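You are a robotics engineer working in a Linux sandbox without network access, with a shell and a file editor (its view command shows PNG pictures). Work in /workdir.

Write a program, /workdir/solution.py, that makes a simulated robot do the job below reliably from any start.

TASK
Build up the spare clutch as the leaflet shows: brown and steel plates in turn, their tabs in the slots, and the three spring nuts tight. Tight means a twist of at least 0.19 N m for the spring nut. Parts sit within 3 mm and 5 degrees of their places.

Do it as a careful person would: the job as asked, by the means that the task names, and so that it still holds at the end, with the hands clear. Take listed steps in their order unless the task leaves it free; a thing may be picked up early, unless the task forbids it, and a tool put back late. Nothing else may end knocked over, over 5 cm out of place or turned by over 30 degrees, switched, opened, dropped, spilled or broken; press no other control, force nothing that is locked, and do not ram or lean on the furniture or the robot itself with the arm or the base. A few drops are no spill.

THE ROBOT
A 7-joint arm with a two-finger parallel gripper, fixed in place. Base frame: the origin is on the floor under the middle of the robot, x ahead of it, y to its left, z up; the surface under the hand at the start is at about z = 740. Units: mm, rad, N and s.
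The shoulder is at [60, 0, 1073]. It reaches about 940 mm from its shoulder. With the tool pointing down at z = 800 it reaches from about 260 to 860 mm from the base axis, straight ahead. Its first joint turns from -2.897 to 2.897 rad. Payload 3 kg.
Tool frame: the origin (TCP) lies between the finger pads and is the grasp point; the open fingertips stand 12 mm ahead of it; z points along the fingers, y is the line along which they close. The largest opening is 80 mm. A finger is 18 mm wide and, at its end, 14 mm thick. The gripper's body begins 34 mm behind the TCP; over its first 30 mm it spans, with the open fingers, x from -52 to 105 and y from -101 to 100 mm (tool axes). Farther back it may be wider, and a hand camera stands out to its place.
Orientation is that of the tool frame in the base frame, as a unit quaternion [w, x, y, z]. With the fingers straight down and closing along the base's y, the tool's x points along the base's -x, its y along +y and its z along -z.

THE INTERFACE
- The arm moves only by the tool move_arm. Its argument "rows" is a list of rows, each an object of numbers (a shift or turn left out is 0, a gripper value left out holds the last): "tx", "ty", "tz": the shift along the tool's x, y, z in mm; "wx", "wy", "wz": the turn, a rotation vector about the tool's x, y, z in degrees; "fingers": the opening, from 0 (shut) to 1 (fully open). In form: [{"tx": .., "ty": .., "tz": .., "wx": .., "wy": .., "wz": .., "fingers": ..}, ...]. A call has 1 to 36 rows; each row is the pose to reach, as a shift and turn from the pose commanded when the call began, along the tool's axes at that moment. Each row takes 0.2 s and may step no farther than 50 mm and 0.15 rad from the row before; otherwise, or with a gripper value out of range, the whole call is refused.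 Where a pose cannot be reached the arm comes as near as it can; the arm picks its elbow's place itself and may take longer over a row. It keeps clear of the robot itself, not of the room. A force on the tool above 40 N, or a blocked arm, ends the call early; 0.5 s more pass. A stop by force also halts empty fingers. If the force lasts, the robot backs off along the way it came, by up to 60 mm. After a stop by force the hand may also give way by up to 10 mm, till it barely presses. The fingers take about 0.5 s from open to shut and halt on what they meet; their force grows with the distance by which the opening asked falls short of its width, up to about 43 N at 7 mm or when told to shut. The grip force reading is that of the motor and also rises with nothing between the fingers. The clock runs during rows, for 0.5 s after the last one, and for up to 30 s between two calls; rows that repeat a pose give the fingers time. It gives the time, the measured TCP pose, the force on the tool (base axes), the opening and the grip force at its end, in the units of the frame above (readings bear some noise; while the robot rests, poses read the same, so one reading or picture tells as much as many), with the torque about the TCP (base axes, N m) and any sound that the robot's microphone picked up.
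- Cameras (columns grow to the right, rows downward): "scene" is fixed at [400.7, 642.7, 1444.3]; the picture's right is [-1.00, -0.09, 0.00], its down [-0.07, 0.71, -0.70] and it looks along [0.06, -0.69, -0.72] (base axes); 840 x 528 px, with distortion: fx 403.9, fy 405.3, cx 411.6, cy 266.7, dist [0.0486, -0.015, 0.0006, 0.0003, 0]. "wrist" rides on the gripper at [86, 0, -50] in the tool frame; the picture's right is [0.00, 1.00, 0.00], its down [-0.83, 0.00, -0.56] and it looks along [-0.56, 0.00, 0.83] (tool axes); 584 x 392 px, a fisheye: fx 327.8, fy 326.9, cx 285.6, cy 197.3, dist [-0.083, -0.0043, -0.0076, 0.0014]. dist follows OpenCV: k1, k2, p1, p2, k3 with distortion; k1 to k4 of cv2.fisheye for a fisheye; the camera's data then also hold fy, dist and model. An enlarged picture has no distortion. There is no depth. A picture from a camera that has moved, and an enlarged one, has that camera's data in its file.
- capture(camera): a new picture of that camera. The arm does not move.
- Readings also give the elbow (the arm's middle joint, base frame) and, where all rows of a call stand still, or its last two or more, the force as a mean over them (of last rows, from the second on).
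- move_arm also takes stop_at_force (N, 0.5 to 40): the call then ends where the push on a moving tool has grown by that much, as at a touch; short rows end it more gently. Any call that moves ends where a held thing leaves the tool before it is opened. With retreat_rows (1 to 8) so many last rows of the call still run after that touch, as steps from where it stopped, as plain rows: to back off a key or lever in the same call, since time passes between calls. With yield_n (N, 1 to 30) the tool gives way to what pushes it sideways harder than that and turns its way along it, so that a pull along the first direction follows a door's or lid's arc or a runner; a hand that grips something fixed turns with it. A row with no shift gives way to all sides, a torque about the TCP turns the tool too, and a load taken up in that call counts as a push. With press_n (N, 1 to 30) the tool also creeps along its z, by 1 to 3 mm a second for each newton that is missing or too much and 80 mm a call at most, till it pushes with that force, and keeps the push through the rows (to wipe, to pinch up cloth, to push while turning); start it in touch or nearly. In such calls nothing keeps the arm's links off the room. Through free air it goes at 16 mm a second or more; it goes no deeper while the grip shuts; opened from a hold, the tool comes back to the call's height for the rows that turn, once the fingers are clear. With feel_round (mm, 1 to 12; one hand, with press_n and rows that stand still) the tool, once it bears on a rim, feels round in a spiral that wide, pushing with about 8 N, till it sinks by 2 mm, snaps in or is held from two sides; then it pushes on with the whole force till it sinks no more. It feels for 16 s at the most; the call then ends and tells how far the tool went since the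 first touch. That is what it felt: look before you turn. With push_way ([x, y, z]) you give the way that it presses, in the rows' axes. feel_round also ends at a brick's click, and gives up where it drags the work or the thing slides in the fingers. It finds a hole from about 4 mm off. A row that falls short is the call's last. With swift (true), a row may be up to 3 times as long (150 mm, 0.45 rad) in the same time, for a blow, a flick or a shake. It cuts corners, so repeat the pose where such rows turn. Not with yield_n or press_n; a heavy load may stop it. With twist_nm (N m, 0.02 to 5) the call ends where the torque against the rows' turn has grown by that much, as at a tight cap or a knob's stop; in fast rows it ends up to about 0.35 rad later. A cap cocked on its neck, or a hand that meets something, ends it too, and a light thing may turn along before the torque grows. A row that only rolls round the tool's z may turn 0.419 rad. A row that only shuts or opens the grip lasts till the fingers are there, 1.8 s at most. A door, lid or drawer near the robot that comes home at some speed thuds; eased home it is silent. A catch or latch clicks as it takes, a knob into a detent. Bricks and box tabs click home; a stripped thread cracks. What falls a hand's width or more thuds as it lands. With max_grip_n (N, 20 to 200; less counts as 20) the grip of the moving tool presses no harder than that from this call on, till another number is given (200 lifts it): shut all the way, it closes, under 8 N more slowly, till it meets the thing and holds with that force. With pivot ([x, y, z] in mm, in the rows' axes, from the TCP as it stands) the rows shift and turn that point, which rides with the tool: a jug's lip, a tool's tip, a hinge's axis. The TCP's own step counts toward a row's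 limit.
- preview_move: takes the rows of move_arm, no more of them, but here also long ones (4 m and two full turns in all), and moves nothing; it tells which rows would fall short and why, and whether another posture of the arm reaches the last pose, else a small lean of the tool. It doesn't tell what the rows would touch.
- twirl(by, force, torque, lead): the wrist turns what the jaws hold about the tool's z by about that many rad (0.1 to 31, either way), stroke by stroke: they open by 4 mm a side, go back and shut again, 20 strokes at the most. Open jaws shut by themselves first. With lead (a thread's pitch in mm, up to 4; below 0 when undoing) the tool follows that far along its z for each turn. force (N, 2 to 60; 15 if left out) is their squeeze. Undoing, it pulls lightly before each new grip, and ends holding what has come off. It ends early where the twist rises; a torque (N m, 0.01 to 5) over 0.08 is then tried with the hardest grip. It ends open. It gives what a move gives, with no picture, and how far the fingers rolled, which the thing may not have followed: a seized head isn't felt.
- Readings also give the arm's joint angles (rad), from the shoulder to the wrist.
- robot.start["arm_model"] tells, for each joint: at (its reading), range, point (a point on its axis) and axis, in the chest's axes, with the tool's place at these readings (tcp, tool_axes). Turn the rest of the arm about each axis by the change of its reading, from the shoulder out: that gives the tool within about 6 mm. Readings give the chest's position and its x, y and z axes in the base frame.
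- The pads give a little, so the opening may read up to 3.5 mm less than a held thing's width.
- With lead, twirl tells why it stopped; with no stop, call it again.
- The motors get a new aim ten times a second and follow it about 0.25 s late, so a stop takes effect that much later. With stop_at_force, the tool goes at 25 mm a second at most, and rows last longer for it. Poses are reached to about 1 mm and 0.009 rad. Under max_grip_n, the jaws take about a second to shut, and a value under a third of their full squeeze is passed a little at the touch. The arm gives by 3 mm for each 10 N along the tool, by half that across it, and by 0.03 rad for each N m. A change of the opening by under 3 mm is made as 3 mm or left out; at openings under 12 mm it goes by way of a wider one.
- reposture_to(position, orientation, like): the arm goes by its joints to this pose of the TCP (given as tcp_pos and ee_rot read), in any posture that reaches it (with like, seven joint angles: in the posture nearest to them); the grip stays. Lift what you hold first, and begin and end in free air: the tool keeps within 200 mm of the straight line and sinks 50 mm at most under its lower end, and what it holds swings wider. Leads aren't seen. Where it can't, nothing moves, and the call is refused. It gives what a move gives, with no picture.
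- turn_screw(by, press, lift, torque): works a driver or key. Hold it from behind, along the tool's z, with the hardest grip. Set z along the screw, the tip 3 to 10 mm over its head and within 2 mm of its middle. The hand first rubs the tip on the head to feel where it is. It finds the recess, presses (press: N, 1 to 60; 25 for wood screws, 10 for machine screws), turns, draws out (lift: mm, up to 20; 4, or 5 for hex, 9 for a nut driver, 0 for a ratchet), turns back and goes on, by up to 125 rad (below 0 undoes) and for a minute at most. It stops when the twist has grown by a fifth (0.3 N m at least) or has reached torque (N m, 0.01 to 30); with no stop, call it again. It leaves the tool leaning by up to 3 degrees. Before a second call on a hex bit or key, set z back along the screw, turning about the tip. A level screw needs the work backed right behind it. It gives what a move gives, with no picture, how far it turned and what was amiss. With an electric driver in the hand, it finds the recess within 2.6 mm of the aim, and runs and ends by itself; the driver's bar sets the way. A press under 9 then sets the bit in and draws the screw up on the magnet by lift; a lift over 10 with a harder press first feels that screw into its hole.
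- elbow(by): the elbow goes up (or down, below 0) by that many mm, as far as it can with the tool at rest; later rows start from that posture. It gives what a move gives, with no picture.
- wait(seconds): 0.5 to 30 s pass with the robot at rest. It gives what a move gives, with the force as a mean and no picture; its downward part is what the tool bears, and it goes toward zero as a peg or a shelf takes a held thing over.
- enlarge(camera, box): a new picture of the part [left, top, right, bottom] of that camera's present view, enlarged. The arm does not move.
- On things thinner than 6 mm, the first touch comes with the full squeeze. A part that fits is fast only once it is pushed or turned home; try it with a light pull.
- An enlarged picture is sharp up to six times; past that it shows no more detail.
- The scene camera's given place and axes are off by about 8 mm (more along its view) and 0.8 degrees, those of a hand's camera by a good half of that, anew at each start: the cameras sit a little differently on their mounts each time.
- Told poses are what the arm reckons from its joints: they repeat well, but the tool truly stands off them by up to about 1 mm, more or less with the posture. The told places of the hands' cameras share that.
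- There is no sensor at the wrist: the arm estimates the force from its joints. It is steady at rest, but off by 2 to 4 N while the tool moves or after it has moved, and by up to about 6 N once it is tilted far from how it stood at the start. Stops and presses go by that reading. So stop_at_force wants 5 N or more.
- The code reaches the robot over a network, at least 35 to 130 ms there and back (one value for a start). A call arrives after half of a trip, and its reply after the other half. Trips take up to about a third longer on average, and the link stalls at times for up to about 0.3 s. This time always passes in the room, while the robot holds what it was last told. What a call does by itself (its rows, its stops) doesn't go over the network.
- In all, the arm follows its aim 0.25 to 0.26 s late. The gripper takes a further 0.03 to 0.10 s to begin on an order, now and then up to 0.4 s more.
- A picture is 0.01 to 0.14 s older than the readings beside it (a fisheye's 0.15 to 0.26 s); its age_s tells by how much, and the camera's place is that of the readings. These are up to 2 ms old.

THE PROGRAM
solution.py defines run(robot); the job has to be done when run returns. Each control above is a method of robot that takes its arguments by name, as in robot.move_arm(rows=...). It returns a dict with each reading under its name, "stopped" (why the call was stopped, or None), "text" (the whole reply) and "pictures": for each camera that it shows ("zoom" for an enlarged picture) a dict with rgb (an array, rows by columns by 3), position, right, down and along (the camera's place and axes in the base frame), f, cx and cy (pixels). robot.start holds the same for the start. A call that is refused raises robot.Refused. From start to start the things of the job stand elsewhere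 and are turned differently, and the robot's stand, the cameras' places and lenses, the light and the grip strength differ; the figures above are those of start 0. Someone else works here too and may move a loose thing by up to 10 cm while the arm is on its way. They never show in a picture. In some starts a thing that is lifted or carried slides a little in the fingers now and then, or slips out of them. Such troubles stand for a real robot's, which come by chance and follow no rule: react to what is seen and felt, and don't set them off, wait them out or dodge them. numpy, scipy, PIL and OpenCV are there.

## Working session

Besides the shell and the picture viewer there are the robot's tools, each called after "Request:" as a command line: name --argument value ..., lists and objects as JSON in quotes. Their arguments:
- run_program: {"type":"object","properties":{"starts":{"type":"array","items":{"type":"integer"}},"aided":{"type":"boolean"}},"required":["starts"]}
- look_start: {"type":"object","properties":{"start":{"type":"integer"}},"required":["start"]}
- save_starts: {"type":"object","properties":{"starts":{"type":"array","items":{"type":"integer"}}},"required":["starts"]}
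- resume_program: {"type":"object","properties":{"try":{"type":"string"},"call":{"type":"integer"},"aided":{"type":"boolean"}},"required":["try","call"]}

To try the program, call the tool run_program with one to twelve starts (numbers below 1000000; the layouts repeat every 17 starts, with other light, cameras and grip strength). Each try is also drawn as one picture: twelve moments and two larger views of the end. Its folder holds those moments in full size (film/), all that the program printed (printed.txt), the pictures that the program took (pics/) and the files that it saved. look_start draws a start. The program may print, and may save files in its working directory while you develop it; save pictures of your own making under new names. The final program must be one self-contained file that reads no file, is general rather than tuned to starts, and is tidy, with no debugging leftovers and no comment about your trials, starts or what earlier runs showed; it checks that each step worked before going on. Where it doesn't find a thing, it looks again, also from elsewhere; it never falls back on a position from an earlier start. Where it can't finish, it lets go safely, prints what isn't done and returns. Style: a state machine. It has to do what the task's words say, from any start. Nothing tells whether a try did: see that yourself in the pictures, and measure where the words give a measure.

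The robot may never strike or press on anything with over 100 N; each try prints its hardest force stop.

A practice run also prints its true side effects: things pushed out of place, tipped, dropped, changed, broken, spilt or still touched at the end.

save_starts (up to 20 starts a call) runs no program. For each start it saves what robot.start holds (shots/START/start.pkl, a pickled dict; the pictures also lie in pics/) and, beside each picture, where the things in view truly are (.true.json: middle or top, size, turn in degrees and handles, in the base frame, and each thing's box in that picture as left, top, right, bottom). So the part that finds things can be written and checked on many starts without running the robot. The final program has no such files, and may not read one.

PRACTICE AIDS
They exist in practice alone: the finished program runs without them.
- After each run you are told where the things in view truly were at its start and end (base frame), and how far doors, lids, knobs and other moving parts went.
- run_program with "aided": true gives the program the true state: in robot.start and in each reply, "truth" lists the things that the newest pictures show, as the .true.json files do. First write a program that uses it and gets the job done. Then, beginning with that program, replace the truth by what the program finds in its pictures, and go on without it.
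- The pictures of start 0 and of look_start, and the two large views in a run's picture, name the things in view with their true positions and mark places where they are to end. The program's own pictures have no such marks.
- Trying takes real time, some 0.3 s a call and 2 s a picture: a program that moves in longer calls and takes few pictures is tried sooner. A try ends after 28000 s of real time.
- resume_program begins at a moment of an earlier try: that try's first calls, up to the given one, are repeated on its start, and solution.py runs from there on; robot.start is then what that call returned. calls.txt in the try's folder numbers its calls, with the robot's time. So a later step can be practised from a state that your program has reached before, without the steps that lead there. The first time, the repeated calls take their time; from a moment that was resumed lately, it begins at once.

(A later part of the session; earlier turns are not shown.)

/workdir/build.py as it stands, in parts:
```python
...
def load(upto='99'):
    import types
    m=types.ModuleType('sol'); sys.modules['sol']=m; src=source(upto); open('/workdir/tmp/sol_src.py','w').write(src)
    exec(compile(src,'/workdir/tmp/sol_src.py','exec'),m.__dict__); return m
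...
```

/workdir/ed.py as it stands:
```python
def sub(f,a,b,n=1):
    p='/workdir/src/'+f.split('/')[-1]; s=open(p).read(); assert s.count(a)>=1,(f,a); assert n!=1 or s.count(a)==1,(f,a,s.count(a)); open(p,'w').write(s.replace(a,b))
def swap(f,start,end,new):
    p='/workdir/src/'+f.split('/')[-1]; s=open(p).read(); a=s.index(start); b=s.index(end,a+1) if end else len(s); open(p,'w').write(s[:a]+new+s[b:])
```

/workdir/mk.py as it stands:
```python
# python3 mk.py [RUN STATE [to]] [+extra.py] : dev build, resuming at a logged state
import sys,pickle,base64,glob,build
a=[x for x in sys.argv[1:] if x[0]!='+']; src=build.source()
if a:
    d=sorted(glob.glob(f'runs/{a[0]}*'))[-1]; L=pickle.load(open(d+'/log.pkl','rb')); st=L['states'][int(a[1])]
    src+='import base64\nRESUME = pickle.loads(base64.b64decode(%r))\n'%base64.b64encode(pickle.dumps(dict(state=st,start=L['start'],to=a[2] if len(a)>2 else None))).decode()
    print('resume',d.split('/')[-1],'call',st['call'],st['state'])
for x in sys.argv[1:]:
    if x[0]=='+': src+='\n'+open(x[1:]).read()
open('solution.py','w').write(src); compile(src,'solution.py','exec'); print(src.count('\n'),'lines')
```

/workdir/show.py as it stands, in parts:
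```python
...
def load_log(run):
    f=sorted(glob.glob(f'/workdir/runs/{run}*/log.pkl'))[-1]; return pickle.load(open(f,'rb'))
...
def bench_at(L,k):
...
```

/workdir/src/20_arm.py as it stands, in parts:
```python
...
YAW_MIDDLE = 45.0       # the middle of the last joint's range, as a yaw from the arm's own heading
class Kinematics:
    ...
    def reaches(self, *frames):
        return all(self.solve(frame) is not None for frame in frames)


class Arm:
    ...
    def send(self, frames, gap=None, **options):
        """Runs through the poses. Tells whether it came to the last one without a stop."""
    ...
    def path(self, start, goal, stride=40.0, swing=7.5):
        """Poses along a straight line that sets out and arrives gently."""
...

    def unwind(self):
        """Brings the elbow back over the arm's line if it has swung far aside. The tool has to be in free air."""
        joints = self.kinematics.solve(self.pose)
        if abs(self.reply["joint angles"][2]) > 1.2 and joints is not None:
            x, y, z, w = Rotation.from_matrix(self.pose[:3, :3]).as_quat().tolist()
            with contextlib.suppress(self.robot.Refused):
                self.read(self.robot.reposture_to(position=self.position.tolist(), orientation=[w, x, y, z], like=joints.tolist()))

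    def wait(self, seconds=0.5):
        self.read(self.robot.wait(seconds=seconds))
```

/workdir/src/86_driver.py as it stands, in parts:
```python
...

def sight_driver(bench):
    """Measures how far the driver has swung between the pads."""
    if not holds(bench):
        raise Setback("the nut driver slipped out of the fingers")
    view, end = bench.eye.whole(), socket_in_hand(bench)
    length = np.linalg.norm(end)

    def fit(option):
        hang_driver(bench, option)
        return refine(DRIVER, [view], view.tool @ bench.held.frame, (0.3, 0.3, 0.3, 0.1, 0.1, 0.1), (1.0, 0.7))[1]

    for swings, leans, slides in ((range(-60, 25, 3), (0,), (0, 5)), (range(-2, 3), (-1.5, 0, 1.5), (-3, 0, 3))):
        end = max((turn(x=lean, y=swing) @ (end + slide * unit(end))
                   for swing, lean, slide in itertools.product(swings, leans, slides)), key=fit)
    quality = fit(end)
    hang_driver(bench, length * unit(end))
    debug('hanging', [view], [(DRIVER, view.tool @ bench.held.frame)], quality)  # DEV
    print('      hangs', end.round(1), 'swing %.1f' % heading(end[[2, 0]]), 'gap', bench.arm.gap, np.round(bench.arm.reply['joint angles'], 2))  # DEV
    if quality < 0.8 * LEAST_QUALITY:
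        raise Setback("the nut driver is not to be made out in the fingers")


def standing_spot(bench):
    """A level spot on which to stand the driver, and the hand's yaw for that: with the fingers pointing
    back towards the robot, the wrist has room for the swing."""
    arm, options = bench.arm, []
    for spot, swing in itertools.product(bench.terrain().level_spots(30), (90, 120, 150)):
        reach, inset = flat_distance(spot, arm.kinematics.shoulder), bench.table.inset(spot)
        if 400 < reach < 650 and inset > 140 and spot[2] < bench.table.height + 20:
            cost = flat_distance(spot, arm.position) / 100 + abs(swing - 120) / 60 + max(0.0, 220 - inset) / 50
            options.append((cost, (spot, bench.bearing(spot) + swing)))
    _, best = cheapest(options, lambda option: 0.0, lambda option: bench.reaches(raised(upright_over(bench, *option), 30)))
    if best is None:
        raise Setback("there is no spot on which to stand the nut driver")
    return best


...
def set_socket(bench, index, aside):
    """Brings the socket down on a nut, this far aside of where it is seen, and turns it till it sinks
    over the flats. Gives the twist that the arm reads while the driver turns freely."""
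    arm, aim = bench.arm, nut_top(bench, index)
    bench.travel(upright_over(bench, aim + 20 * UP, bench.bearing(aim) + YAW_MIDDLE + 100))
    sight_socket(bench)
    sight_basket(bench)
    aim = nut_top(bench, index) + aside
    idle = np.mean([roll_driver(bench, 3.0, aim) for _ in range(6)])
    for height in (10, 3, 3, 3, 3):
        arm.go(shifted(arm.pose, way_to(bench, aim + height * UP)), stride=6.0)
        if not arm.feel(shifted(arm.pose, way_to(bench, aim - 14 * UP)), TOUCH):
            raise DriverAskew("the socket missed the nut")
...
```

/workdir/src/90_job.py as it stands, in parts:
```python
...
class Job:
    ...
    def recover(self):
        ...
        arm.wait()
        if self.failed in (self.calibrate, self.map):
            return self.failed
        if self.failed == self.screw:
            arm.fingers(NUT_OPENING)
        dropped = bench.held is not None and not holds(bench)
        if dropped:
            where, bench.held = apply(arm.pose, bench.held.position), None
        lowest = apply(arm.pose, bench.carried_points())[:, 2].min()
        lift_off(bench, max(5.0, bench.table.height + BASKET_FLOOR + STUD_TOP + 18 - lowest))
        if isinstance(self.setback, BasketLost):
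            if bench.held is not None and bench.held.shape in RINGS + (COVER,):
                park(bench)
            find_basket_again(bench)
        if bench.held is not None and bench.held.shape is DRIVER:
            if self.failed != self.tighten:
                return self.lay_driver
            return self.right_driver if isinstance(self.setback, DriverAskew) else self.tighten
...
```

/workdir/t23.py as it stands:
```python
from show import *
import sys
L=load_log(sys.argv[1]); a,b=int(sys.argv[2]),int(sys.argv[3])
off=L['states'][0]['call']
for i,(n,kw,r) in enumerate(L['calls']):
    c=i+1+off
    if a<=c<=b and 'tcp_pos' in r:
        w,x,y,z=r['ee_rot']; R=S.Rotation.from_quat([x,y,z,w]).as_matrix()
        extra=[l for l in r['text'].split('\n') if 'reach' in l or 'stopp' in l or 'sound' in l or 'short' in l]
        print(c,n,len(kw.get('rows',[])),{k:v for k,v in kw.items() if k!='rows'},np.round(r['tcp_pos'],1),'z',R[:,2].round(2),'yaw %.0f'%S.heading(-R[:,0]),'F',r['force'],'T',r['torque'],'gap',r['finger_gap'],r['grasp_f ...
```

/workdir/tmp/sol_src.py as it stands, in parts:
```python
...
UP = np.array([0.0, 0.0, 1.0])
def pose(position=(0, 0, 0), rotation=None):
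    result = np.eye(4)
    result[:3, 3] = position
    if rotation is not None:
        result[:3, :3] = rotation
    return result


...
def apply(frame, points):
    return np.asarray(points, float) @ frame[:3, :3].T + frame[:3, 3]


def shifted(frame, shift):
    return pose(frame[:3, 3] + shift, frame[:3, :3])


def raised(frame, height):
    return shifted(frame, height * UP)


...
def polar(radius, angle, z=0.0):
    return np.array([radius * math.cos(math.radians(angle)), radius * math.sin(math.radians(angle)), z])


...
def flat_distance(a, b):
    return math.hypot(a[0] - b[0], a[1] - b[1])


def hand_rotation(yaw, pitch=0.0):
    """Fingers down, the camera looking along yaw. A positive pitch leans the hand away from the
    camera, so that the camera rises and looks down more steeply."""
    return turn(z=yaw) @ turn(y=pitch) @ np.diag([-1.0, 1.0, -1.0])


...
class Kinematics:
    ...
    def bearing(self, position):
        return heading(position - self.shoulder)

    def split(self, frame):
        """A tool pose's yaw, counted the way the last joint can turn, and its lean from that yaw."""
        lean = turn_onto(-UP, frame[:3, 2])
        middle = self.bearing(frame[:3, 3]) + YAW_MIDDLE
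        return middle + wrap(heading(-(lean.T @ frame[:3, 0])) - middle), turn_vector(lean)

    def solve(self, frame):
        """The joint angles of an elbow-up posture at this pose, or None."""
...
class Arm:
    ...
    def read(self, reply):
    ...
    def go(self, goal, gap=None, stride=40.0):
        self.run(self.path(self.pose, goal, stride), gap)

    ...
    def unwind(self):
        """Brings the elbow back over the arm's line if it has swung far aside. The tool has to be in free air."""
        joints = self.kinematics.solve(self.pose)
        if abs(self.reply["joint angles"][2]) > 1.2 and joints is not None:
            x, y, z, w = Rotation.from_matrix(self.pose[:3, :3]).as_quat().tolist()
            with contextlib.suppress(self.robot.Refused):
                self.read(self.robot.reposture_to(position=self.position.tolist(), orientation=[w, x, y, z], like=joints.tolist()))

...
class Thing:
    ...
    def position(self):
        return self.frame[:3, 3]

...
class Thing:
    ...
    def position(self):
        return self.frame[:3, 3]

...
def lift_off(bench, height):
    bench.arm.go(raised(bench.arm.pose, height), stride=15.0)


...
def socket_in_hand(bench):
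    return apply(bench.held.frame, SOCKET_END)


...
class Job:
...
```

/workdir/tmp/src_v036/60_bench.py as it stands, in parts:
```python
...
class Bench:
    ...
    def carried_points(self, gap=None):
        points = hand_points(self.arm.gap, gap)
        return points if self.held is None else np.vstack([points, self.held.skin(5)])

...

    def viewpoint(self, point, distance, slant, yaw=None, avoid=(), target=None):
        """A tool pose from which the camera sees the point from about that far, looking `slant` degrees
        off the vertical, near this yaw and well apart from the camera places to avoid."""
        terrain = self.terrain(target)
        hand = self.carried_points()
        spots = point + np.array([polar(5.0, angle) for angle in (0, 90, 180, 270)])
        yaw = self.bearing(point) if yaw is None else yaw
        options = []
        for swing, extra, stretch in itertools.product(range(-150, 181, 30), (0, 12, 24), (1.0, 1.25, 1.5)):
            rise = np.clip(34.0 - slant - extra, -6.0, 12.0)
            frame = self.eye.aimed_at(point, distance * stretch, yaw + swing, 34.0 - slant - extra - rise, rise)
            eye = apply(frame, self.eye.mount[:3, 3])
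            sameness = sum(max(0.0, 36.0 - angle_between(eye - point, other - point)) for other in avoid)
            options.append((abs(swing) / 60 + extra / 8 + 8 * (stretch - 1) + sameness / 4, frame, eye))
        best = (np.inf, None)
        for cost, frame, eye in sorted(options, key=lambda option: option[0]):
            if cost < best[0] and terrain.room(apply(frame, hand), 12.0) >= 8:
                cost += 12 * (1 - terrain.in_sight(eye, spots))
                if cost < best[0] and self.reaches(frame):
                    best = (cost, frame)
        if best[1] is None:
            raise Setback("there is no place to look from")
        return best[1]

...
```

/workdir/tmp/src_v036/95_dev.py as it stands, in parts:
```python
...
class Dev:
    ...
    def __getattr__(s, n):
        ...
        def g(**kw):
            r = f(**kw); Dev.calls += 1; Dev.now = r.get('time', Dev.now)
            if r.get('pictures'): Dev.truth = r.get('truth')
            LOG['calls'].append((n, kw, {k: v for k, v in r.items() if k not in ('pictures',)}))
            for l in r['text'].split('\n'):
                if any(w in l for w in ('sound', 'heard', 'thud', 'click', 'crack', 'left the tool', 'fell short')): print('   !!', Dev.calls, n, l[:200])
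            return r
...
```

Request:
resume_program --try "036_start35" --call 685 --aided true

```text
start 35: the program ran to its end; ended at 1597 s after 48 calls; force stops 0; side effects: none; picture: runs/038_start35/film.png
truly, at the start (base frame, mm): clutch basket middle [494.0, 490.0, 785.0], turned -47.0 degrees; brown friction plate middle [180.0, 499.0, 758.0], turned -49.0 degrees; steel clutch plate middle [85.0, 609.0, 758.0], turned -49.0 degrees; brown friction plate middle [195.0, 705.0, 758.0], turned -49.0 degrees; steel clutch plate middle [291.0, 594.0, 758.0], turned -49.0 degrees; brown friction plate middle [751.0, 204.0, 758.0], turned -52.0 degrees; clutch pusher middle [796.0, 298.0, 748.0], turned -71.0 degrees; pressure plate middle [659.0, 275.0, 767.0], turned 107.0 degrees; red clutch spring middle [685.0, 149.0, 758.0], turned 46.0 degrees; red clutch spring middle [585.0, 354.0, 758.0], turned 173.0 degrees; red clutch spring middle [610.0, 160.0, 758.0], turned -5.0 degrees; spring nut middle [470.0, 223.0, 754.0], turned 79.0 degrees; spring nut middle [706.0, 116.0, 754.0], turned 141.0 degrees; spring nut middle [468.0, 310.0, 745.0], turned -97.0 degrees; clutch plate board middle [188.0, 602.0, 748.0], turned -49.0 degrees
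truly, at the end (base frame, mm): clutch basket middle [494.0, 490.0, 785.0], turned -47.0 degrees; brown friction plate middle [493.0, 490.0, 795.0], turned -107.0 degrees; pressure plate middle [494.0, 490.0, 806.0], turned -167.0 degrees; red clutch spring middle [509.0, 505.0, 809.0], turned -25.0 degrees; red clutch spring middle [472.0, 496.0, 809.0], turned 95.0 degrees; red clutch spring middle [499.0, 468.0, 809.0], turned 37.0 degrees; spring nut middle [499.0, 468.0, 823.0], turned 96.0 degrees; spring nut middle [510.0, 505.0, 823.0], turned 156.0 degrees; spring nut middle [473.0, 496.0, 823.0], turned -67.0 degrees; yellow nut driver middle [569.0, 127.0, 764.0], turned -52.0 degrees; clutch spring board middle [646.0, 217.0, 750.0], turned -52.0 degrees; clutch leaflet middle [695.0, 571.0, 873.0], turned -46.0 degrees
[0] plan_driver step 13 call 686 t 1511 cpu 2
[1] pick_driver step 13 call 686 t 1511 cpu 3
    #0 pregrasp nut driver v0 q 0.79 [574.5 116.2 761.7] tilt 87.3 yaw 35.7 err [-0.5  0.2 -2.3] tilt 0 yaw -52.0
   grip nut driver gap 32.8 of 31.8 slant 41 tilt 46 short 0.2
[2] right_driver step 13 call 692 t 1524 cpu 4
    #1 hanging nut driver v1 q 0.86 [556.1 138.7 924.5] tilt 43.1 yaw -52.2 err [ 0.1 -0.3  0.5] tilt 46 yaw -52.0
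      hangs [139.6  -0.2 149.1] swing 43.1 gap 32.8 [ 2.29  0.16 -1.92  2.35  0.2   0.86 -1.98]
    #2 hanging nut driver v2 q 0.85 [474.5 337.5 885.4] tilt 1.7 yaw -21.2 err [-0.5  0.5  0.4] tilt 89 yaw -38.0
      hangs [134.3  -0.2 153.9] swing 41.1 gap 32.2 [ 2.64 -0.71 -1.98  1.88 -0.01  1.35 -2.08]
      righted [-0.65  0.5  11.24] [477.85 336.74 739.73] [477.3 338.3 945.8]
    #3 hanging nut driver v3 q 0.72 [477.4 336.2 870.6] tilt 0.3 yaw -21.3 err [-3.6  1.2  0.6] tilt 88 yaw -34.0
      hangs [  0.    0.  208.1] swing 0.0 gap 31.5 [ 2.59 -0.36 -1.87  2.22 -0.45  0.87 -1.77]
[3] tighten step 13 call 701 t 1544 cpu 6
Setback: the arm stopped on its way: out of reach.
[4] recover step 13 call 702 t 1548 cpu 6
[5] tighten step 13 call 704 t 1550 cpu 6
Setback: the arm stopped on its way: out of reach.
[6] recover step 13 call 705 t 1551 cpu 6
[7] tighten step 13 call 707 t 1554 cpu 6
Setback: the arm stopped on its way: out of reach.
[8] recover step 13 call 708 t 1555 cpu 6
[9] tighten step 13 call 710 t 1558 cpu 6
Setback: the arm stopped on its way: out of reach.
[10] recover step 13 call 711 t 1558 cpu 6
[11] tighten step 13 call 713 t 1561 cpu 6
Setback: the arm stopped on its way: out of reach.
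[12] recover step 13 call 714 t 1562 cpu 6
[13] tighten step 13 call 716 t 1565 cpu 6
Setback: the arm stopped on its way: out of reach.
[14] recover step 13 call 717 t 1566 cpu 6
[15] tighten step 13 call 719 t 1568 cpu 6
Setback: the arm stopped on its way: out of reach.
[16] recover step 13 call 720 t 1569 cpu 6
[17] tighten step 13 call 722 t 1572 cpu 6
Setback: the arm stopped on its way: out of reach.
[18] recover step 13 call 723 t 1573 cpu 6
[19] tighten step 13 call 725 t 1576 cpu 6
Setback: the arm stopped on its way: out of reach.
[20] give_up step 13 call 726 t 1576 cpu 6
Not done: 0 of 3 nuts are tight; still to be fitted: nothing. The nut driver may be out of place.
      laid 0 46 short [0.2 0.5 1. ] [ 1.1 -1.2  0.8] False
```

```bash
cd /workdir && python3 t23.py 038_start35 686 705 x | cut -c1-420; grep -n "reposture" runs/038_start35/calls.txt; python3 - <<'E'
from show import *
L=load_log('038_start35')
b,_=bench_at(L,2); K=b.arm.kinematics
for n,kw,r in L['calls'][5:9]:
    if 'tcp_pos' in r:
        b.arm.read(r); print(n, K.solve(b.arm.pose), r['joint angles'], r['elbow'])
E
```

```text
687 wait 0 {'seconds': 0.5} [593.3  91.  947.9] z [-0. -0. -1.] yaw 133 F [0.5, -0.5, -1.0] T [-0.07, 0.01, -0.15] gap 18.5 0.1 J [ 1.06  0.23 -0.9   2.22  0.26  0.79 -2.33] []
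688 move_arm 14 {} [517.1 188.5 802.2] z [ 0.45 -0.56 -0.69] yaw 127 F [1.7, -2.0, -0.6] T [0.42, -0.04, -0.06] gap 45.4 0.1 J [ 1.77  0.96 -1.05  2.43  0.04  0.31 -1.37] []
690 move_arm 5 {} [517.7 188.3 787.9] z [ 0.45 -0.56 -0.69] yaw 127 F [-0.1, -1.9, -0.9] T [0.38, -0.11, 0.09] gap 45.4 0.0 J [ 1.74  0.99 -1.02  2.41  0.04  0.29 -1.35] []
691 move_arm 13 {'stop_at_force': 7.0} [517.7 188.5 766.4] z [ 0.45 -0.56 -0.69] yaw 127 F [1.2, -1.4, -1.5] T [0.3, 0.11, 0.06] gap 45.4 0.0 J [ 1.7   1.03 -0.97  2.39  0.05  0.27 -1.33] []
692 move_arm 3 {'max_grip_n': 200} [517.7 188.5 766.4] z [ 0.45 -0.56 -0.69] yaw 127 F [1.3, -1.3, -1.5] T [0.29, 0.1, 0.07] gap 32.8 41.4 J [ 1.7   1.03 -0.97  2.39  0.05  0.27 -1.33] []
693 move_arm 6 {} [517.4 188.2 796.1] z [ 0.46 -0.56 -0.69] yaw 127 F [2.9, -2.2, -3.7] T [0.36, 0.02, -0.2] gap 32.8 41.7 J [ 1.75  0.97 -1.04  2.42  0.02  0.3  -1.35] []
694 move_arm 18 {} [517.5 188.3 991.7] z [ 0. -0. -1.] yaw 128 F [0.8, 1.1, -3.3] T [-0.06, 0.04, 0.01] gap 32.8 42.1 J [ 2.29  0.16 -1.92  2.35  0.2   0.86 -1.98] []
696 move_arm 18 {} [477.1 336.6 977.4] z [-0.63  0.24 -0.73] yaw 159 F [-0.8, 0.4, -3.2] T [-0.29, 0.06, 0.43] gap 32.2 39.4 J [ 2.64 -0.71 -1.98  1.88 -0.01  1.35 -2.08] []
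698 move_arm 5 {} [478.4 337.  962.3] z [-0.62  0.24 -0.75] yaw 159 F [-1.7, 0.0, -3.0] T [-0.1, -0.02, 0.41] gap 32.2 39.6 J [ 2.65 -0.72 -2.    1.9  -0.04  1.31 -2.08] []
699 move_arm 18 {'stop_at_force': 7.0} [478.2 336.4 946.9] z [-0.61  0.24 -0.75] yaw 159 F [1.2, 0.5, -2.4] T [-0.04, 0.17, 0.33] gap 32.2 39.6 J [ 2.66 -0.75 -2.01  1.91 -0.06  1.28 -2.08] ["stopped in row 11: the force on the tool changed by as much as was asked; the commanded pose now lies on the row's line, as far along as the tool got"]
700 move_arm 21 {} [477.3 338.3 945.8] z [-0.01  0.   -1.  ] yaw 159 F [-0.6, 0.6, 11.4] T [0.02, 0.52, 0.13] gap 31.5 36.4 J [ 2.64 -0.39 -1.93  2.22 -0.48  0.85 -1.75] []
701 move_arm 6 {} [477.6 336.5 961.5] z [-0. -0. -1.] yaw 159 F [1.9, -1.4, -1.2] T [0.11, 0.23, -0.02] gap 31.5 35.8 J [ 2.59 -0.36 -1.87  2.22 -0.45  0.87 -1.77] []
703 move_arm 15 {} [ 474.2  464.1 1051.4] z [ 0.01 -0.   -1.  ] yaw -172 F [2.0, -0.7, -3.5] T [-0.13, 0.27, -0.03] gap 31.5 36.6 J [ 2.86 -0.96 -1.59  1.74 -0.97  1.46 -1.87] ['out of reach, approached as far as the arm can: row 10 (row 10: joint 1 at its end (1 is at the shoulder); short by 20.0 mm and 0.087 rad)']
704 wait 0 {'seconds': 0.5} [ 473.8  464.2 1051.5] z [ 0.01 -0.   -1.  ] yaw -172 F [2.3, -0.4, -3.5] T [-0.16, 0.3, -0.04] gap 31.5 36.1 J [ 2.85 -0.96 -1.59  1.74 -0.97  1.46 -1.87] []
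705 move_arm 5 {} [ 474.   464.2 1056. ] z [ 0.01  0.   -1.  ] yaw -172 F [0.2, -1.0, -0.6] T [-0.05, 0.08, -0.09] gap 31.5 36.5 J [ 2.86 -0.95 -1.58  1.74 -0.96  1.47 -1.87] []
move_arm [ 0.8   0.55 -0.23  2.27 -1.27  0.72 -0.47] [1.7, 1.026, -0.967, 2.386, 0.047, 0.269, -1.328] [88.8, 301.2, 1196.0]
move_arm [ 0.73  0.46 -0.15  2.31 -1.27  0.78 -0.51] [1.754, 0.974, -1.037, 2.421, 0.017, 0.304, -1.349] [77.9, 292.9, 1216.1]
move_arm [ 0.39 -0.05  0.    2.35 -0.    0.84 -1.84] [2.293, 0.157, -1.915, 2.349, 0.197, 0.857, -1.984] [104.0, 68.0, 1389.0]
```

```bash
cd /workdir && python3 - <<'E'
from ed import *
sub('95_dev.py','''            r = f(**kw); Dev.calls += 1;''','''            try: r = f(**kw)
            except s._r.Refused as e: print('   !! refused', n, str(e)[:400]); raise
            Dev.calls += 1;''')
E
cat > tmp/x_rep.py <<'E'
def probe(self):
    bench=self.bench; arm=bench.arm
    def J(t): print(t, np.round(arm.reply['joint angles'],2), arm.position.round(1), 'elbow', arm.reply['elbow'], 'gap', arm.gap, 't', arm.reply['time'], [l for l in arm.reply['text'].split('\n')][10:])
    height = max(0.0, bench.table.height + np.linalg.norm(socket_in_hand(bench)) + 45 - arm.position[2])
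    arm.go(pose(arm.position + height * UP, hand_rotation(arm.kinematics.split(arm.pose)[0])), stride=15.0); J('risen')
    arm.unwind(); J('unwind')
    for by in (100, -100):
        try: arm.read(bench.robot.elbow(by=by)); J('elbow %d'%by)
        except bench.robot.Refused: pass
    lift_off(bench, 60); J('lifted')
    arm.unwind(); J('unwind')
    for yaw in (90, 45, 0, 45, 90, 135):
        arm.go(pose(arm.position, hand_rotation(bench.bearing(arm.position) + yaw))); J('yaw %d'%yaw)
        arm.unwind(); J('unwind')
Job.probe=probe
E
python3 mk.py 038_start35 2 probe +tmp/x_rep.py
```

```text
resume 038_start35 call 692 right_driver
2695 lines
```

Request:
resume_program --try "038_start35" --call 692 --aided false

```text
start 35: the program ran to its end; ended at 1550 s after 19 calls; force stops 0; side effects: cl driver is still touched; picture: runs/039_start35/film.png
truly, at the start (base frame, mm): clutch basket middle [494.0, 490.0, 785.0], turned -47.0 degrees; brown friction plate middle [180.0, 499.0, 758.0], turned -49.0 degrees; steel clutch plate middle [85.0, 609.0, 758.0], turned -49.0 degrees; brown friction plate middle [195.0, 705.0, 758.0], turned -49.0 degrees; steel clutch plate middle [291.0, 594.0, 758.0], turned -49.0 degrees; brown friction plate middle [751.0, 204.0, 758.0], turned -52.0 degrees; clutch pusher middle [796.0, 298.0, 748.0], turned -71.0 degrees; pressure plate middle [659.0, 275.0, 767.0], turned 107.0 degrees; red clutch spring middle [685.0, 149.0, 758.0], turned 46.0 degrees; red clutch spring middle [585.0, 354.0, 758.0], turned 173.0 degrees; red clutch spring middle [610.0, 160.0, 758.0], turned -5.0 degrees; spring nut middle [470.0, 223.0, 754.0], turned 79.0 degrees; spring nut middle [706.0, 116.0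, 754.0], turned 141.0 degrees; spring nut middle [468.0, 310.0, 745.0], turned -97.0 degrees; clutch plate board middle [188.0, 602.0, 748.0], turned -49.0 degrees
truly, at the end (base frame, mm): clutch basket middle [494.0, 490.0, 785.0], turned -47.0 degrees; brown friction plate middle [493.0, 490.0, 785.0], turned -107.0 degrees; brown friction plate middle [493.0, 490.0, 790.0], turned -107.0 degrees; brown friction plate middle [493.0, 490.0, 795.0], turned -107.0 degrees; pressure plate middle [494.0, 490.0, 806.0], turned -167.0 degrees; red clutch spring middle [509.0, 505.0, 809.0], turned -25.0 degrees; red clutch spring middle [472.0, 496.0, 809.0], turned 95.0 degrees; red clutch spring middle [499.0, 468.0, 809.0], turned 37.0 degrees; spring nut middle [499.0, 468.0, 823.0], turned 96.0 degrees; spring nut middle [510.0, 505.0, 823.0], turned 156.0 degrees; spring nut middle [473.0, 496.0, 823.0], turned -67.0 degrees; yellow nut driver middle [575.0, 165.0, 984.0], turned -22.0 degrees; clutch spring board middle [646.0, 217.0, 750.0], turned -52.0 degrees
 188.7 1052.6] elbow [50.0, 288.2, 1227.2] gap 32.8 t 1541.2 ["joints allow a turn about the tool's z of: [2.967, -3.491]", 'chest position: [0.1, 0.2, 1073.1]', 'chest axes: [[1.0, 0.0, 0.0], [0.0, 1.0, 0.0], [0.0, 0.0, 1.0]]']
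   !! refused reposture_to it found no way there; nothing moved
unwind [ 1.88  1.14 -1.87  2.18  1.06  1.55 -0.76] [ 517.3  188.7 1052.6] elbow [50.0, 288.2, 1227.2] gap 32.8 t 1541.2 ["joints allow a turn about the tool's z of: [2.967, -3.491]", 'chest position: [0.1, 0.2, 1073.1]', 'chest axes: [[1.0, 0.0, 0.0], [0.0, 1.0, 0.0], [0.0, 0.0, 1.0]]']
yaw 45 [ 1.93  1.02 -1.85  2.2   0.96  1.45 -1.48] [ 517.3  188.6 1052.7] elbow [43.8, 268.0, 1259.0] gap 32.8 t 1544.0 ["joints allow a turn about the tool's z of: [3.665, -2.618]", 'chest position: [0.1, 0.2, 1073.1]', 'chest axes: [[1.0, 0.0, 0.0], [0.0, 1.0, 0.0], [0.0, 0.0, 1.0]]']
   !! refused reposture_to it found no way there; nothing moved
unwind [ 1.93  1.02 -1.85  2.2   0.96  1.45 -1.48] [ 517.3  188.6 1052.7] elbow [43.8, 268.0, 1259.0] gap 32.8 t 1544.0 ["joints allow a turn about the tool's z of: [3.665, -2.618]", 'chest position: [0.1, 0.2, 1073.1]', 'chest axes: [[1.0, 0.0, 0.0], [0.0, 1.0, 0.0], [0.0, 0.0, 1.0]]']
yaw 90 [ 1.98  0.87 -1.83  2.21  0.86  1.35 -2.19] [ 517.   188.4 1051.8] elbow [42.8, 240.1, 1294.1] gap 32.8 t 1546.9 ["joints allow a turn about the tool's z of: [4.538, -1.92]", 'chest position: [0.1, 0.2, 1073.1]', 'chest axes: [[1.0, 0.0, 0.0], [0.0, 1.0, 0.0], [0.0, 0.0, 1.0]]']
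   !! refused reposture_to it found no way there; nothing moved
unwind [ 1.98  0.87 -1.83  2.21  0.86  1.35 -2.19] [ 517.   188.4 1051.8] elbow [42.8, 240.1, 1294.1] gap 32.8 t 1546.9 ["joints allow a turn about the tool's z of: [4.538, -1.92]", 'chest position: [0.1, 0.2, 1073.1]', 'chest axes: [[1.0, 0.0, 0.0], [0.0, 1.0, 0.0], [0.0, 0.0, 1.0]]']
yaw 135 [ 2.06  0.7  -1.84  2.23  0.73  1.23 -2.89] [ 517.1  188.1 1052.7] elbow [43.0, 203.1, 1328.1] gap 32.8 t 1549.7 ["joints allow a turn about the tool's z of: [5.236, -1.047]", 'chest position: [0.1, 0.2, 1073.1]', 'chest axes: [[1.0, 0.0, 0.0], [0.0, 1.0, 0.0], [0.0, 0.0, 1.0]]']
   !! refused reposture_to it found no way there; nothing moved
unwind [ 2.06  0.7  -1.84  2.23  0.73  1.23 -2.89] [ 517.1  188.1 1052.7] elbow [43.0, 203.1, 1328.1] gap 32.8 t 1549.7 ["joints allow a turn about the tool's z of: [5.236, -1.047]", 'chest position: [0.1, 0.2, 1073.1]', 'chest axes: [[1.0, 0.0, 0.0], [0.0, 1.0, 0.0], [0.0, 0.0, 1.0]]']
```

```bash
cd /workdir && cut -c1-170 runs/039_start35/printed.txt | head -22; python3 - <<'E'
from show import *
L=load_log('039_start35')
print([r['text'] for n,kw,r in L['calls'] if n=='elbow'][:2])
E
```

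```text
[0] probe step 13 call 693 t 1524 cpu 1
risen [ 2.3   0.17 -1.92  2.35  0.21  0.86 -2.  ] [516.9 188.2 992.2] elbow [101.0, 70.0, 1389.2] gap 32.8 t 1528.7 ["joints allow a turn about the tool's z of: [4.712, -
   !! refused reposture_to it found no way there; nothing moved
unwind [ 2.3   0.17 -1.92  2.35  0.21  0.86 -2.  ] [516.9 188.2 992.2] elbow [101.0, 70.0, 1389.2] gap 32.8 t 1528.7 ["joints allow a turn about the tool's z of: [4.712, 
elbow 100 [ 2.3   0.17 -1.92  2.35  0.21  0.86 -2.  ] [516.9 188.2 992.2] elbow [101.0, 70.0, 1389.2] gap 32.8 t 1529.6 ['chest position: [0.1, 0.2, 1073.1]', 'chest axes
elbow -100 [ 1.96  0.81 -1.7   2.29  0.89  1.18 -2.47] [516.9 188.4 992. ] elbow [51.9, 236.2, 1298.9] gap 32.8 t 1531.3 ['chest axes: [[1.0, 0.0, 0.0], [0.0, 1.0, -0.000
lifted [ 2.01  0.81 -1.83  2.22  0.81  1.3  -2.44] [ 516.7  188.4 1052.1] elbow [41.0, 228.0, 1305.8] gap 32.8 t 1533.5 ["joints allow a turn about the tool's z of: [4.71
   !! refused reposture_to it found no way there; nothing moved
unwind [ 2.01  0.81 -1.83  2.22  0.81  1.3  -2.44] [ 516.7  188.4 1052.1] elbow [41.0, 228.0, 1305.8] gap 32.8 t 1533.5 ["joints allow a turn about the tool's z of: [4.71
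yaw 90 [ 1.99  0.86 -1.83  2.21  0.85  1.34 -2.19] [ 516.8  188.3 1052.5] elbow [41.9, 238.0, 1295.8] gap 32.8 t 1535.5 ["joints allow a turn about the tool's z of: [4.53
   !! refused reposture_to it found no way there; nothing moved
unwind [ 1.99  0.86 -1.83  2.21  0.85  1.34 -2.19] [ 516.8  188.3 1052.5] elbow [41.9, 238.0, 1295.8] gap 32.8 t 1535.5 ["joints allow a turn about the tool's z of: [4.53
yaw 45 [ 1.93  1.02 -1.85  2.2   0.97  1.45 -1.49] [ 516.9  188.4 1052.5] elbow [42.9, 268.9, 1258.1] gap 32.8 t 1538.3 ["joints allow a turn about the tool's z of: [3.66
   !! refused reposture_to it found no way there; nothing moved
unwind [ 1.93  1.02 -1.85  2.2   0.97  1.45 -1.49] [ 516.9  188.4 1052.5] elbow [42.9, 268.9, 1258.1] gap 32.8 t 1538.3 ["joints allow a turn about the tool's z of: [3.66
yaw 0 [ 1.88  1.14 -1.87  2.18  1.06  1.55 -0.76] [ 517.3  188.7 1052.6] elbow [50.0, 288.2, 1227.2] gap 32.8 t 1541.2 ["joints allow a turn about the tool's z of: [2.967
   !! refused reposture_to it found no way there; nothing moved
unwind [ 1.88  1.14 -1.87  2.18  1.06  1.55 -0.76] [ 517.3  188.7 1052.6] elbow [50.0, 288.2, 1227.2] gap 32.8 t 1541.2 ["joints allow a turn about the tool's z of: [2.96
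yaw 45 [ 1.93  1.02 -1.85  2.2   0.96  1.45 -1.48] [ 517.3  188.6 1052.7] elbow [43.8, 268.0, 1259.0] gap 32.8 t 1544.0 ["joints allow a turn about the tool's z of: [3.66
   !! refused reposture_to it found no way there; nothing moved
unwind [ 1.93  1.02 -1.85  2.2   0.96  1.45 -1.48] [ 517.3  188.6 1052.7] elbow [43.8, 268.0, 1259.0] gap 32.8 t 1544.0 ["joints allow a turn about the tool's z of: [3.66
yaw 90 [ 1.98  0.87 -1.83  2.21  0.86  1.35 -2.19] [ 517.   188.4 1051.8] elbow [42.8, 240.1, 1294.1] gap 32.8 t 1546.9 ["joints allow a turn about the tool's z of: [4.53
['time: 1529.6\ntcp_pos: [516.9, 188.2, 992.2]\nee_rot: [0.0, 0.899, -0.438, 0.001]\nforce: [1.8, -1.8, -3.4]\ntorque: [0.18, 0.3, -0.05]\nfinger_gap: 32.8\ngrasp_force: 41.9\njoint angles: [2.299, 0.168, -1.92, 2.353, 0.208, 0.855, -1.997]\nelbow: [101.0, 70.0, 1389.2]\nout of reach, approached as far as the arm can: row 1\nchest position: [0.1, 0.2, 1073.1]\nchest axes: [[1.0, 0.0, 0.0], [0.0, 1.0, 0.0], [0.0, 0.0, 1.0]]', 'time: 1531.3\ntcp_pos: [516.9, 188.4, 992.0]\nee_rot: [0.0, 0.899, -0.438, 0.001]\nforce: [0.3, -0.2, -3.0]\ntorque: [0.02, 0.04, -0.08]\nfinger_gap: 32.8\ngrasp_force: 42.2\njoint angles: [1.958, 0.808, -1.698, 2.288, 0.892, 1.175, -2.473]\nelbow: [51.9, 236.2, 1298.9]\nchest position: [0.1, 0.3, 1073.1]\nchest axes: [[1.0, 0.0, 0.0], [0.0, 1.0, -0.0001], [0.0, 0.0001, 1.0]]']
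```

```bash
cd /workdir && cat > tmp/x_rep.py <<'E'
def probe(self):
    bench=self.bench; arm=bench.arm
    def J(t): print(t, np.round(arm.reply['joint angles'],2), arm.position.round(1), 'gap', arm.gap, 't', arm.reply['time'])
    def rep(goal, like=True, tag=''):
        joints=arm.kinematics.solve(goal); x, y, z, w = Rotation.from_matrix(goal[:3, :3]).as_quat().tolist()
        kw=dict(position=goal[:3,3].tolist(), orientation=[w,x,y,z])
        if like is True: kw['like']=joints.tolist()
        elif like is not None: kw['like']=list(like)
        try: arm.read(bench.robot.reposture_to(**kw)); J('ok '+tag); return True
        except bench.robot.Refused: print('   no', tag, joints.round(2))
    height = max(0.0, bench.table.height + np.linalg.norm(socket_in_hand(bench)) + 45 - arm.position[2])
    arm.go(pose(arm.position + height * UP, hand_rotation(arm.kinematics.split(arm.pose)[0])), stride=15.0); J('risen')
    rep(raised(arm.pose,10), None, 'nolike')
    rep(raised(arm.pose,10), arm.reply['joint angles'], 'likeself')
    rep(raised(arm.pose,60), True, 'raised')
    out=polar(120, bench.bearing(arm.position))
    rep(shifted(arm.pose,out), True, 'out')
    if abs(arm.reply['joint angles'][2])>1:
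        arm.go(shifted(arm.pose,out)); J('moved out')
        rep(arm.pose, True, 'same')
        arm.read(bench.robot.elbow(by=300)); J('elbow')
Job.probe=probe
E
python3 mk.py 038_start35 2 probe +tmp/x_rep.py; python3 - <<'E'
import json,glob,math
for s in range(17):
    o={}
    for f in glob.glob(f'/workdir/shots/{s}/**/*.true.json',recursive=True):
        d=json.load(open(f)); d=d if isinstance(d,list) else d.get('things',d)
        for t in d:
            for k in ('basket','driver','spring board'):
                if k in t['name']: c=t.get('centre') or t.get('middle'); o[k]='r %.0f b %.0f yaw %s'%(math.hypot(c[0]-60,c[1]),math.degrees(math.atan2(c[1],c[0]-60)),t.get('yaw'))
    print(s,o)
E
```

```text
resume 038_start35 call 692 right_driver
2702 lines
0 {'basket': 'r 513 b -1 yaw -180.0'}
1 {'basket': 'r 655 b 48 yaw -47.0', 'spring board': 'r 625 b 20 yaw -52.0'}
2 {'basket': 'r 702 b 36 yaw -47.0'}
3 {'basket': 'r 663 b 48 yaw -48.0'}
4 {'basket': 'r 689 b 50 yaw -136.0', 'driver': 'r 580 b 18 yaw -53.0', 'spring board': 'r 684 b 24 yaw -53.0'}
5 {'basket': 'r 589 b 54 yaw -34.0', 'driver': 'r 501 b 20 yaw -45.0', 'spring board': 'r 599 b 28 yaw -45.0'}
6 {'basket': 'r 568 b 49 yaw -36.0'}
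7 {'basket': 'r 648 b -6 yaw -90.0', 'driver': 'r 601 b -36 yaw -90.0', 'spring board': 'r 683 b -28 yaw -90.0'}
8 {'basket': 'r 678 b 49 yaw -44.0'}
9 {'basket': 'r 618 b 46 yaw -47.0'}
10 {'basket': 'r 579 b 34 yaw -44.0', 'spring board': 'r 669 b 7 yaw -46.0'}
11 {'basket': 'r 525 b -5 yaw -99.0'}
12 {'basket': 'r 521 b -0 yaw 12.0', 'driver': 'r 453 b -42 yaw -90.0', 'spring board': 'r 528 b -30 yaw -90.0'}
13 {'basket': 'r 718 b 52 yaw -28.0', 'spring board': 'r 658 b 29 yaw -41.0', 'driver': 'r 564 b 21 yaw -41.0'}
14 {'basket': 'r 543 b -10 yaw -96.0'}
15 {'basket': 'r 675 b 45 yaw -42.0', 'driver': 'r 590 b 14 yaw -51.0'}
16 {'basket': 'r 672 b 35 yaw -52.0'}
```

Request:
resume_program --try "038_start35" --call 692 --aided false

```text
start 35: the program ran to its end; ended at 1534 s after 6 calls; force stops 0; side effects: cl driver is still touched; picture: runs/040_start35/film.png
truly, at the start (base frame, mm): clutch basket middle [494.0, 490.0, 785.0], turned -47.0 degrees; brown friction plate middle [180.0, 499.0, 758.0], turned -49.0 degrees; steel clutch plate middle [85.0, 609.0, 758.0], turned -49.0 degrees; brown friction plate middle [195.0, 705.0, 758.0], turned -49.0 degrees; steel clutch plate middle [291.0, 594.0, 758.0], turned -49.0 degrees; brown friction plate middle [751.0, 204.0, 758.0], turned -52.0 degrees; clutch pusher middle [796.0, 298.0, 748.0], turned -71.0 degrees; pressure plate middle [659.0, 275.0, 767.0], turned 107.0 degrees; red clutch spring middle [685.0, 149.0, 758.0], turned 46.0 degrees; red clutch spring middle [585.0, 354.0, 758.0], turned 173.0 degrees; red clutch spring middle [610.0, 160.0, 758.0], turned -5.0 degrees; spring nut middle [470.0, 223.0, 754.0], turned 79.0 degrees; spring nut middle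 [706.0, 116.0, 754.0], turned 141.0 degrees; spring nut middle [468.0, 310.0, 745.0], turned -97.0 degrees; clutch plate board middle [188.0, 602.0, 748.0], turned -49.0 degrees
truly, at the end (base frame, mm): clutch basket middle [494.0, 490.0, 785.0], turned -47.0 degrees; brown friction plate middle [493.0, 490.0, 795.0], turned -107.0 degrees; pressure plate middle [494.0, 490.0, 806.0], turned -167.0 degrees; red clutch spring middle [509.0, 505.0, 809.0], turned -25.0 degrees; red clutch spring middle [472.0, 496.0, 809.0], turned 95.0 degrees; red clutch spring middle [499.0, 468.0, 809.0], turned 37.0 degrees; spring nut middle [499.0, 468.0, 823.0], turned 96.0 degrees; spring nut middle [510.0, 505.0, 823.0], turned 156.0 degrees; spring nut middle [473.0, 496.0, 823.0], turned -67.0 degrees; yellow nut driver middle [667.0, 185.0, 944.0], turned -52.0 degrees; clutch spring board middle [646.0, 217.0, 750.0], turned -52.0 degrees; clutch leaflet middle [695.0, 571.0, 873.0], turned -46.0 degrees
[0] probe step 13 call 693 t 1524 cpu 1
risen [ 2.3   0.17 -1.92  2.35  0.21  0.86 -2.  ] [516.9 188.2 992.2] gap 32.8 t 1528.7
ok nolike [ 2.27  0.23 -1.9   2.34  0.28  0.89 -2.05] [ 517.   188.1 1002.2] gap 32.8 t 1529.6
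ok likeself [ 2.26  0.28 -1.9   2.33  0.33  0.93 -2.09] [ 517.4  187.6 1012.6] gap 32.8 t 1530.4
   !! refused reposture_to it found no way there; nothing moved
   no raised [ 0.39 -0.16  0.    2.25 -0.    1.05 -1.84]
ok out [ 0.39  0.25 -0.01  1.89  0.    1.   -1.85] [ 628.5  233.1 1012.2] gap 32.8 t 1534.3
```

```bash
cd /workdir && sed -n 1,105p src/55_terrain.py | grep -n "def \|\"\"\"" | head -40; python3 - <<'E'
from ed import *
swap('20_arm.py','    def unwind(self):','    def wait(self','''    def reposture(self, goal):
        """Goes by the joints to the elbow-up posture at this pose. Tells whether there was a way."""
        x, y, z, w = Rotation.from_matrix(goal[:3, :3]).as_quat().tolist()
        try:
            self.read(self.robot.reposture_to(position=goal[:3, 3].tolist(), orientation=[w, x, y, z],
                                              like=self.kinematics.solve(goal).tolist()))
        except self.robot.Refused:
            return False
        return True

''')
sub('60_bench.py','''    def viewpoint(self''','''    def unwind(self, most):
        """Brings the elbow back over the arm's line if the upper arm has turned by more than this many
        degrees. That is done high over the table, and well away from the shoulder."""
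        arm, points, terrain = self.arm, self.carried_points(), self.terrain()
        if abs(math.degrees(arm.reply["joint angles"][2])) < most:
            return
        lift = self.table.height + 140 - apply(arm.pose, points)[:, 2].min()
        arm.send(arm.path(arm.pose, raised(arm.pose, max(0.0, lift)), 15.0))
        shoulder, (yaw, _) = arm.kinematics.shoulder * (1, 1, 0), arm.kinematics.split(arm.pose)
        for aside, reach in itertools.product((0, -10, 10, -20, 20, -30, 30), (630, 690)):
            goal = pose(shoulder + polar(reach, self.bearing(arm.position) + aside, arm.position[2]), hand_rotation(yaw + aside))
            if terrain.lift(apply(goal, points), 40) < -50 and self.reaches(goal) and arm.reposture(goal):
                return

    def viewpoint(self''')
sub('86_driver.py','''    arm.unwind()
    sight_driver(bench)
''','''    sight_driver(bench)
    bench.unwind(45)
''')
sub('86_driver.py','''        if 400 < reach < 650 and inset > 140 and spot[2] < bench.table.height + 20:
            cost = flat_distance(spot, arm.position) / 100 + abs(swing - 120) / 60 + max(0.0, 220 - inset) / 50
''','''        if 450 < reach < 700 and inset > 140 and spot[2] < bench.table.height + 20:
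            cost = flat_distance(spot, arm.position) / 100 + abs(swing - 120) / 60 + (max(0, 220 - inset) + max(0, 610 - reach)) / 40
''')
sub('86_driver.py','bench.bearing(aim) + YAW_MIDDLE + 100','bench.bearing(aim) + YAW_MIDDLE + 80')
sub('90_job.py','''        lowest = apply(arm.pose, bench.carried_points())[:, 2].min()
''','''        bench.unwind(100)
        lowest = apply(arm.pose, bench.carried_points())[:, 2].min()
''')
E
sed -n 1,75p src/55_terrain.py; python3 mk.py 038_start35 2 && python3 names.py | grep -v "unused local\|attr?"
```

```text
5:def box_points(low, high, spacing):
6:    """Points on the faces of a box."""
12:def finger_points():
13:    """One finger, with y counted from its pad."""
19:def body_points():
20:    """The hand's body, its fittings, the camera and the wrist, all with some mm to spare."""
34:def hand_points(gap, narrow=None):
35:    """The hand with its fingers at this opening, or at all openings from `narrow` to it."""
45:    """The height of everything over the table, in cells of a millimetre, with walls at its back and
46:    sides. Whatever is above it can rise straight up."""
51:    def __init__(self, table, things):
63:    def cells(self, points):
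67:    def height(self, points, margin=0):
68:        """The highest thing within the margin of each point."""
71:    def buries(self, points):
74:    def lift(self, points, margin=0):
75:        """How far the points have to rise to be above everything within the margin."""
78:    def room(self, points, above=0.6):
79:        """How far these points could all move sideways without touching anything; -1 if they do touch."""
87:    def in_sight(self, eye, points):
88:        """The share of the points that nothing hides from the eye."""
92:    def level_spots(self, radius, step=15):
93:        """Points round which the ground is level for this radius."""
102:def terrain_of(table, *things):
# ----------------------------------------------------------------------------------------------
# Keeping the hand clear
# ----------------------------------------------------------------------------------------------

def box_points(low, high, spacing):
    """Points on the faces of a box."""
    axes = [np.linspace(a, b, math.ceil((b - a) / spacing) + 1) for a, b in zip(low, high)]
    points = np.stack(np.meshgrid(*axes), axis=-1).reshape(-1, 3)
    return points[((points == low) | (points == high)).any(axis=1)]


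def finger_points():
    """One finger, with y counted from its pad."""
    points = np.vstack([box_points((-9, 0, -6), (9, 14.2, FINGERTIP), 2.0), box_points((-9, 0, -34), (9, 14.2, -6), 3.5)])
    flare = np.clip(-6.0 - points[:, 2], 0.0, 19.0) / 19.0
    return points * np.c_[1 + flare / 6, 1 + flare * 0.85, np.ones(len(points))]


def body_points():
    """The hand's body, its fittings, the camera and the wrist, all with some mm to spare."""
    camera = box_points((-18, -20, -33), (18, 20, 3), 5.0) @ turn(y=-34).T + (85, 0, -56)
    wrist = [arc(radius, z, count)[:, :3] for radius, count, levels in ((50, 40, range(-100, -165, -8)),
                                                                        (100, 60, range(-150, -300, -12)))
             for z in levels]
    return np.vstack([box_points((-23, -104, -45), (23, 104, -31), 4.0), box_points((-32, -104, -105), (32, 104, -45), 7.0),
                      box_points((-56, -20, -83), (-28, 20, -40), 4.0), box_points((28, -16, -96), (85, 16, -66), 6.0),
                      camera] + wrist)


FINGER_POINTS, BODY_POINTS = finger_points(), body_points()


@functools.lru_cache(maxsize=32)
def hand_points(gap, narrow=None):
    """The hand with its fingers at this opening, or at all openings from `narrow` to it."""
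    gaps = [gap] if narrow is None else [gap, narrow]
    return np.vstack([(FINGER_POINTS + (0, value / 2, 0)) * (1, side, 1) for value in gaps for side in (1, -1)]
                     + [BODY_POINTS])


HAND_CORNERS = hand_points(0.0)[spatial.ConvexHull(hand_points(0.0)).vertices]


class Terrain:
    """The height of everything over the table, in cells of a millimetre, with walls at its back and
    sides. Whatever is above it can rise straight up."""

    MARGINS = (0, 1, 2, 4, 8, 16)
    WALL_HEIGHT = 3000.0

    def __init__(self, table, things):
        self.frame = table.frame @ pose((-table.half[0] - 60, -table.half[1], 0))
        heights = np.full((int(2 * table.half[0]) + 60, int(2 * table.half[1])), table.height, np.float32)
        self.layers = [heights]
        for thing in things:
            points = thing.skin()
            np.maximum.at(heights, self.cells(points), points[:, 2].astype(np.float32))
        for step in np.diff(self.MARGINS):
            self.layers.append(cv2.dilate(self.layers[-1], disc(step)))
        for layer in self.layers:
            layer[-8:] = layer[:, :8] = layer[:, -8:] = self.WALL_HEIGHT

    def cells(self, points):
        local = np.rint((points - self.frame[:3, 3]) @ self.frame[:3, :2]).astype(int)
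        return tuple(np.moveaxis(np.clip(local, 0, np.array(self.layers[0].shape) - 1), -1, 0))

    def height(self, points, margin=0):
        """The highest thing within the margin of each point."""
        return self.layers[self.MARGINS.index(margin)][self.cells(np.asarray(points))]

    def buries(self, points):
        return points[..., 2] < self.height(points) - 0.8

    def lift(self, points, margin=0):
        """How far the points have to rise to be above everything within the margin."""
resume 038_start35 call 692 right_driver
2696 lines
unused globals: ['BOSS_RADIUS', 'THREAD_START', '_', 'os']
unused attrs/methods: ['axis']
```

Request:
resume_program --try "038_start35" --call 692 --aided true

```text
start 35: the program crashed; ended at 1532 s after 4 calls; force stops 0; side effects: cl driver is still touched; picture: runs/041_start35/film.png
truly, at the start (base frame, mm): clutch basket middle [494.0, 490.0, 785.0], turned -47.0 degrees; brown friction plate middle [180.0, 499.0, 758.0], turned -49.0 degrees; steel clutch plate middle [85.0, 609.0, 758.0], turned -49.0 degrees; brown friction plate middle [195.0, 705.0, 758.0], turned -49.0 degrees; steel clutch plate middle [291.0, 594.0, 758.0], turned -49.0 degrees; brown friction plate middle [751.0, 204.0, 758.0], turned -52.0 degrees; clutch pusher middle [796.0, 298.0, 748.0], turned -71.0 degrees; pressure plate middle [659.0, 275.0, 767.0], turned 107.0 degrees; red clutch spring middle [685.0, 149.0, 758.0], turned 46.0 degrees; red clutch spring middle [585.0, 354.0, 758.0], turned 173.0 degrees; red clutch spring middle [610.0, 160.0, 758.0], turned -5.0 degrees; spring nut middle [470.0, 223.0, 754.0], turned 79.0 degrees; spring nut middle [706.0, 116.0, 754.0], turned 141.0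 degrees; spring nut middle [468.0, 310.0, 745.0], turned -97.0 degrees; clutch plate board middle [188.0, 602.0, 748.0], turned -49.0 degrees
truly, at the end (base frame, mm): clutch basket middle [494.0, 490.0, 785.0], turned -47.0 degrees; brown friction plate middle [493.0, 490.0, 795.0], turned -107.0 degrees; pressure plate middle [494.0, 490.0, 806.0], turned -167.0 degrees; red clutch spring middle [509.0, 505.0, 809.0], turned -25.0 degrees; red clutch spring middle [472.0, 496.0, 809.0], turned 95.0 degrees; red clutch spring middle [499.0, 468.0, 809.0], turned 37.0 degrees; spring nut middle [499.0, 468.0, 823.0], turned 96.0 degrees; spring nut middle [510.0, 505.0, 823.0], turned 156.0 degrees; spring nut middle [473.0, 496.0, 823.0], turned -67.0 degrees; yellow nut driver middle [556.0, 140.0, 968.0], turned -52.0 degrees; clutch spring board middle [646.0, 217.0, 750.0], turned -52.0 degrees
[0] right_driver step 13 call 693 t 1524 cpu 1
    #0 hanging nut driver v0 q 0.87 [556.1 138.7 924.7] tilt 43.1 yaw -52.1 err [ 0.1 -0.3  0.7] tilt 46 yaw -52.0
      hangs [139.6  -0.2 149.1] swing 43.1 gap 32.8 [ 2.29  0.16 -1.91  2.35  0.2   0.86 -1.99]
Traceback (most recent call last):
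  File "solution.py", line 2628, in run
    Job(robot).run()
    ~~~~~~~~~~~~~~^^
  File "solution.py", line 2392, in run
    state = state()
  File "solution.py", line 2556, in right_driver
    right_driver(self.bench)
    ~~~~~~~~~~~~^^^^^^^^^^^^
  File "solution.py", line 2225, in right_driver
    bench.unwind(45)
    ~~~~~~~~~~~~^^^^
  File "solution.py", line 1401, in unwind
    if terrain.lift(apply(goal, points), 40) < -50 and self.reaches(goal) and arm.reposture(goal):
       ~~~~~~~~~~~~^^^^^^^^^^^^^^^^^^^^^^^^^
  File "solution.py", line 1235, in lift
    return float((self.height(points, margin) - points[:, 2]).max())
                  ~~~~~~~~~~~^^^^^^^^^^^^^^^^
  File "solution.py", line 1228, in height
    return self.layers[self.MARGINS.index(margin)][self.cells(np.asarray(points))]
                       ~~~~~~~~~~~~~~~~~~^^^^^^^^
ValueError: tuple.index(x): x not in tuple
```

```bash
cd /workdir && python3 - <<'E'
from ed import *
sub('60_bench.py','points), 40) < -50','points), 16) < -50')
E
python3 mk.py 038_start35 2
```

```text
resume 038_start35 call 692 right_driver
2696 lines
```

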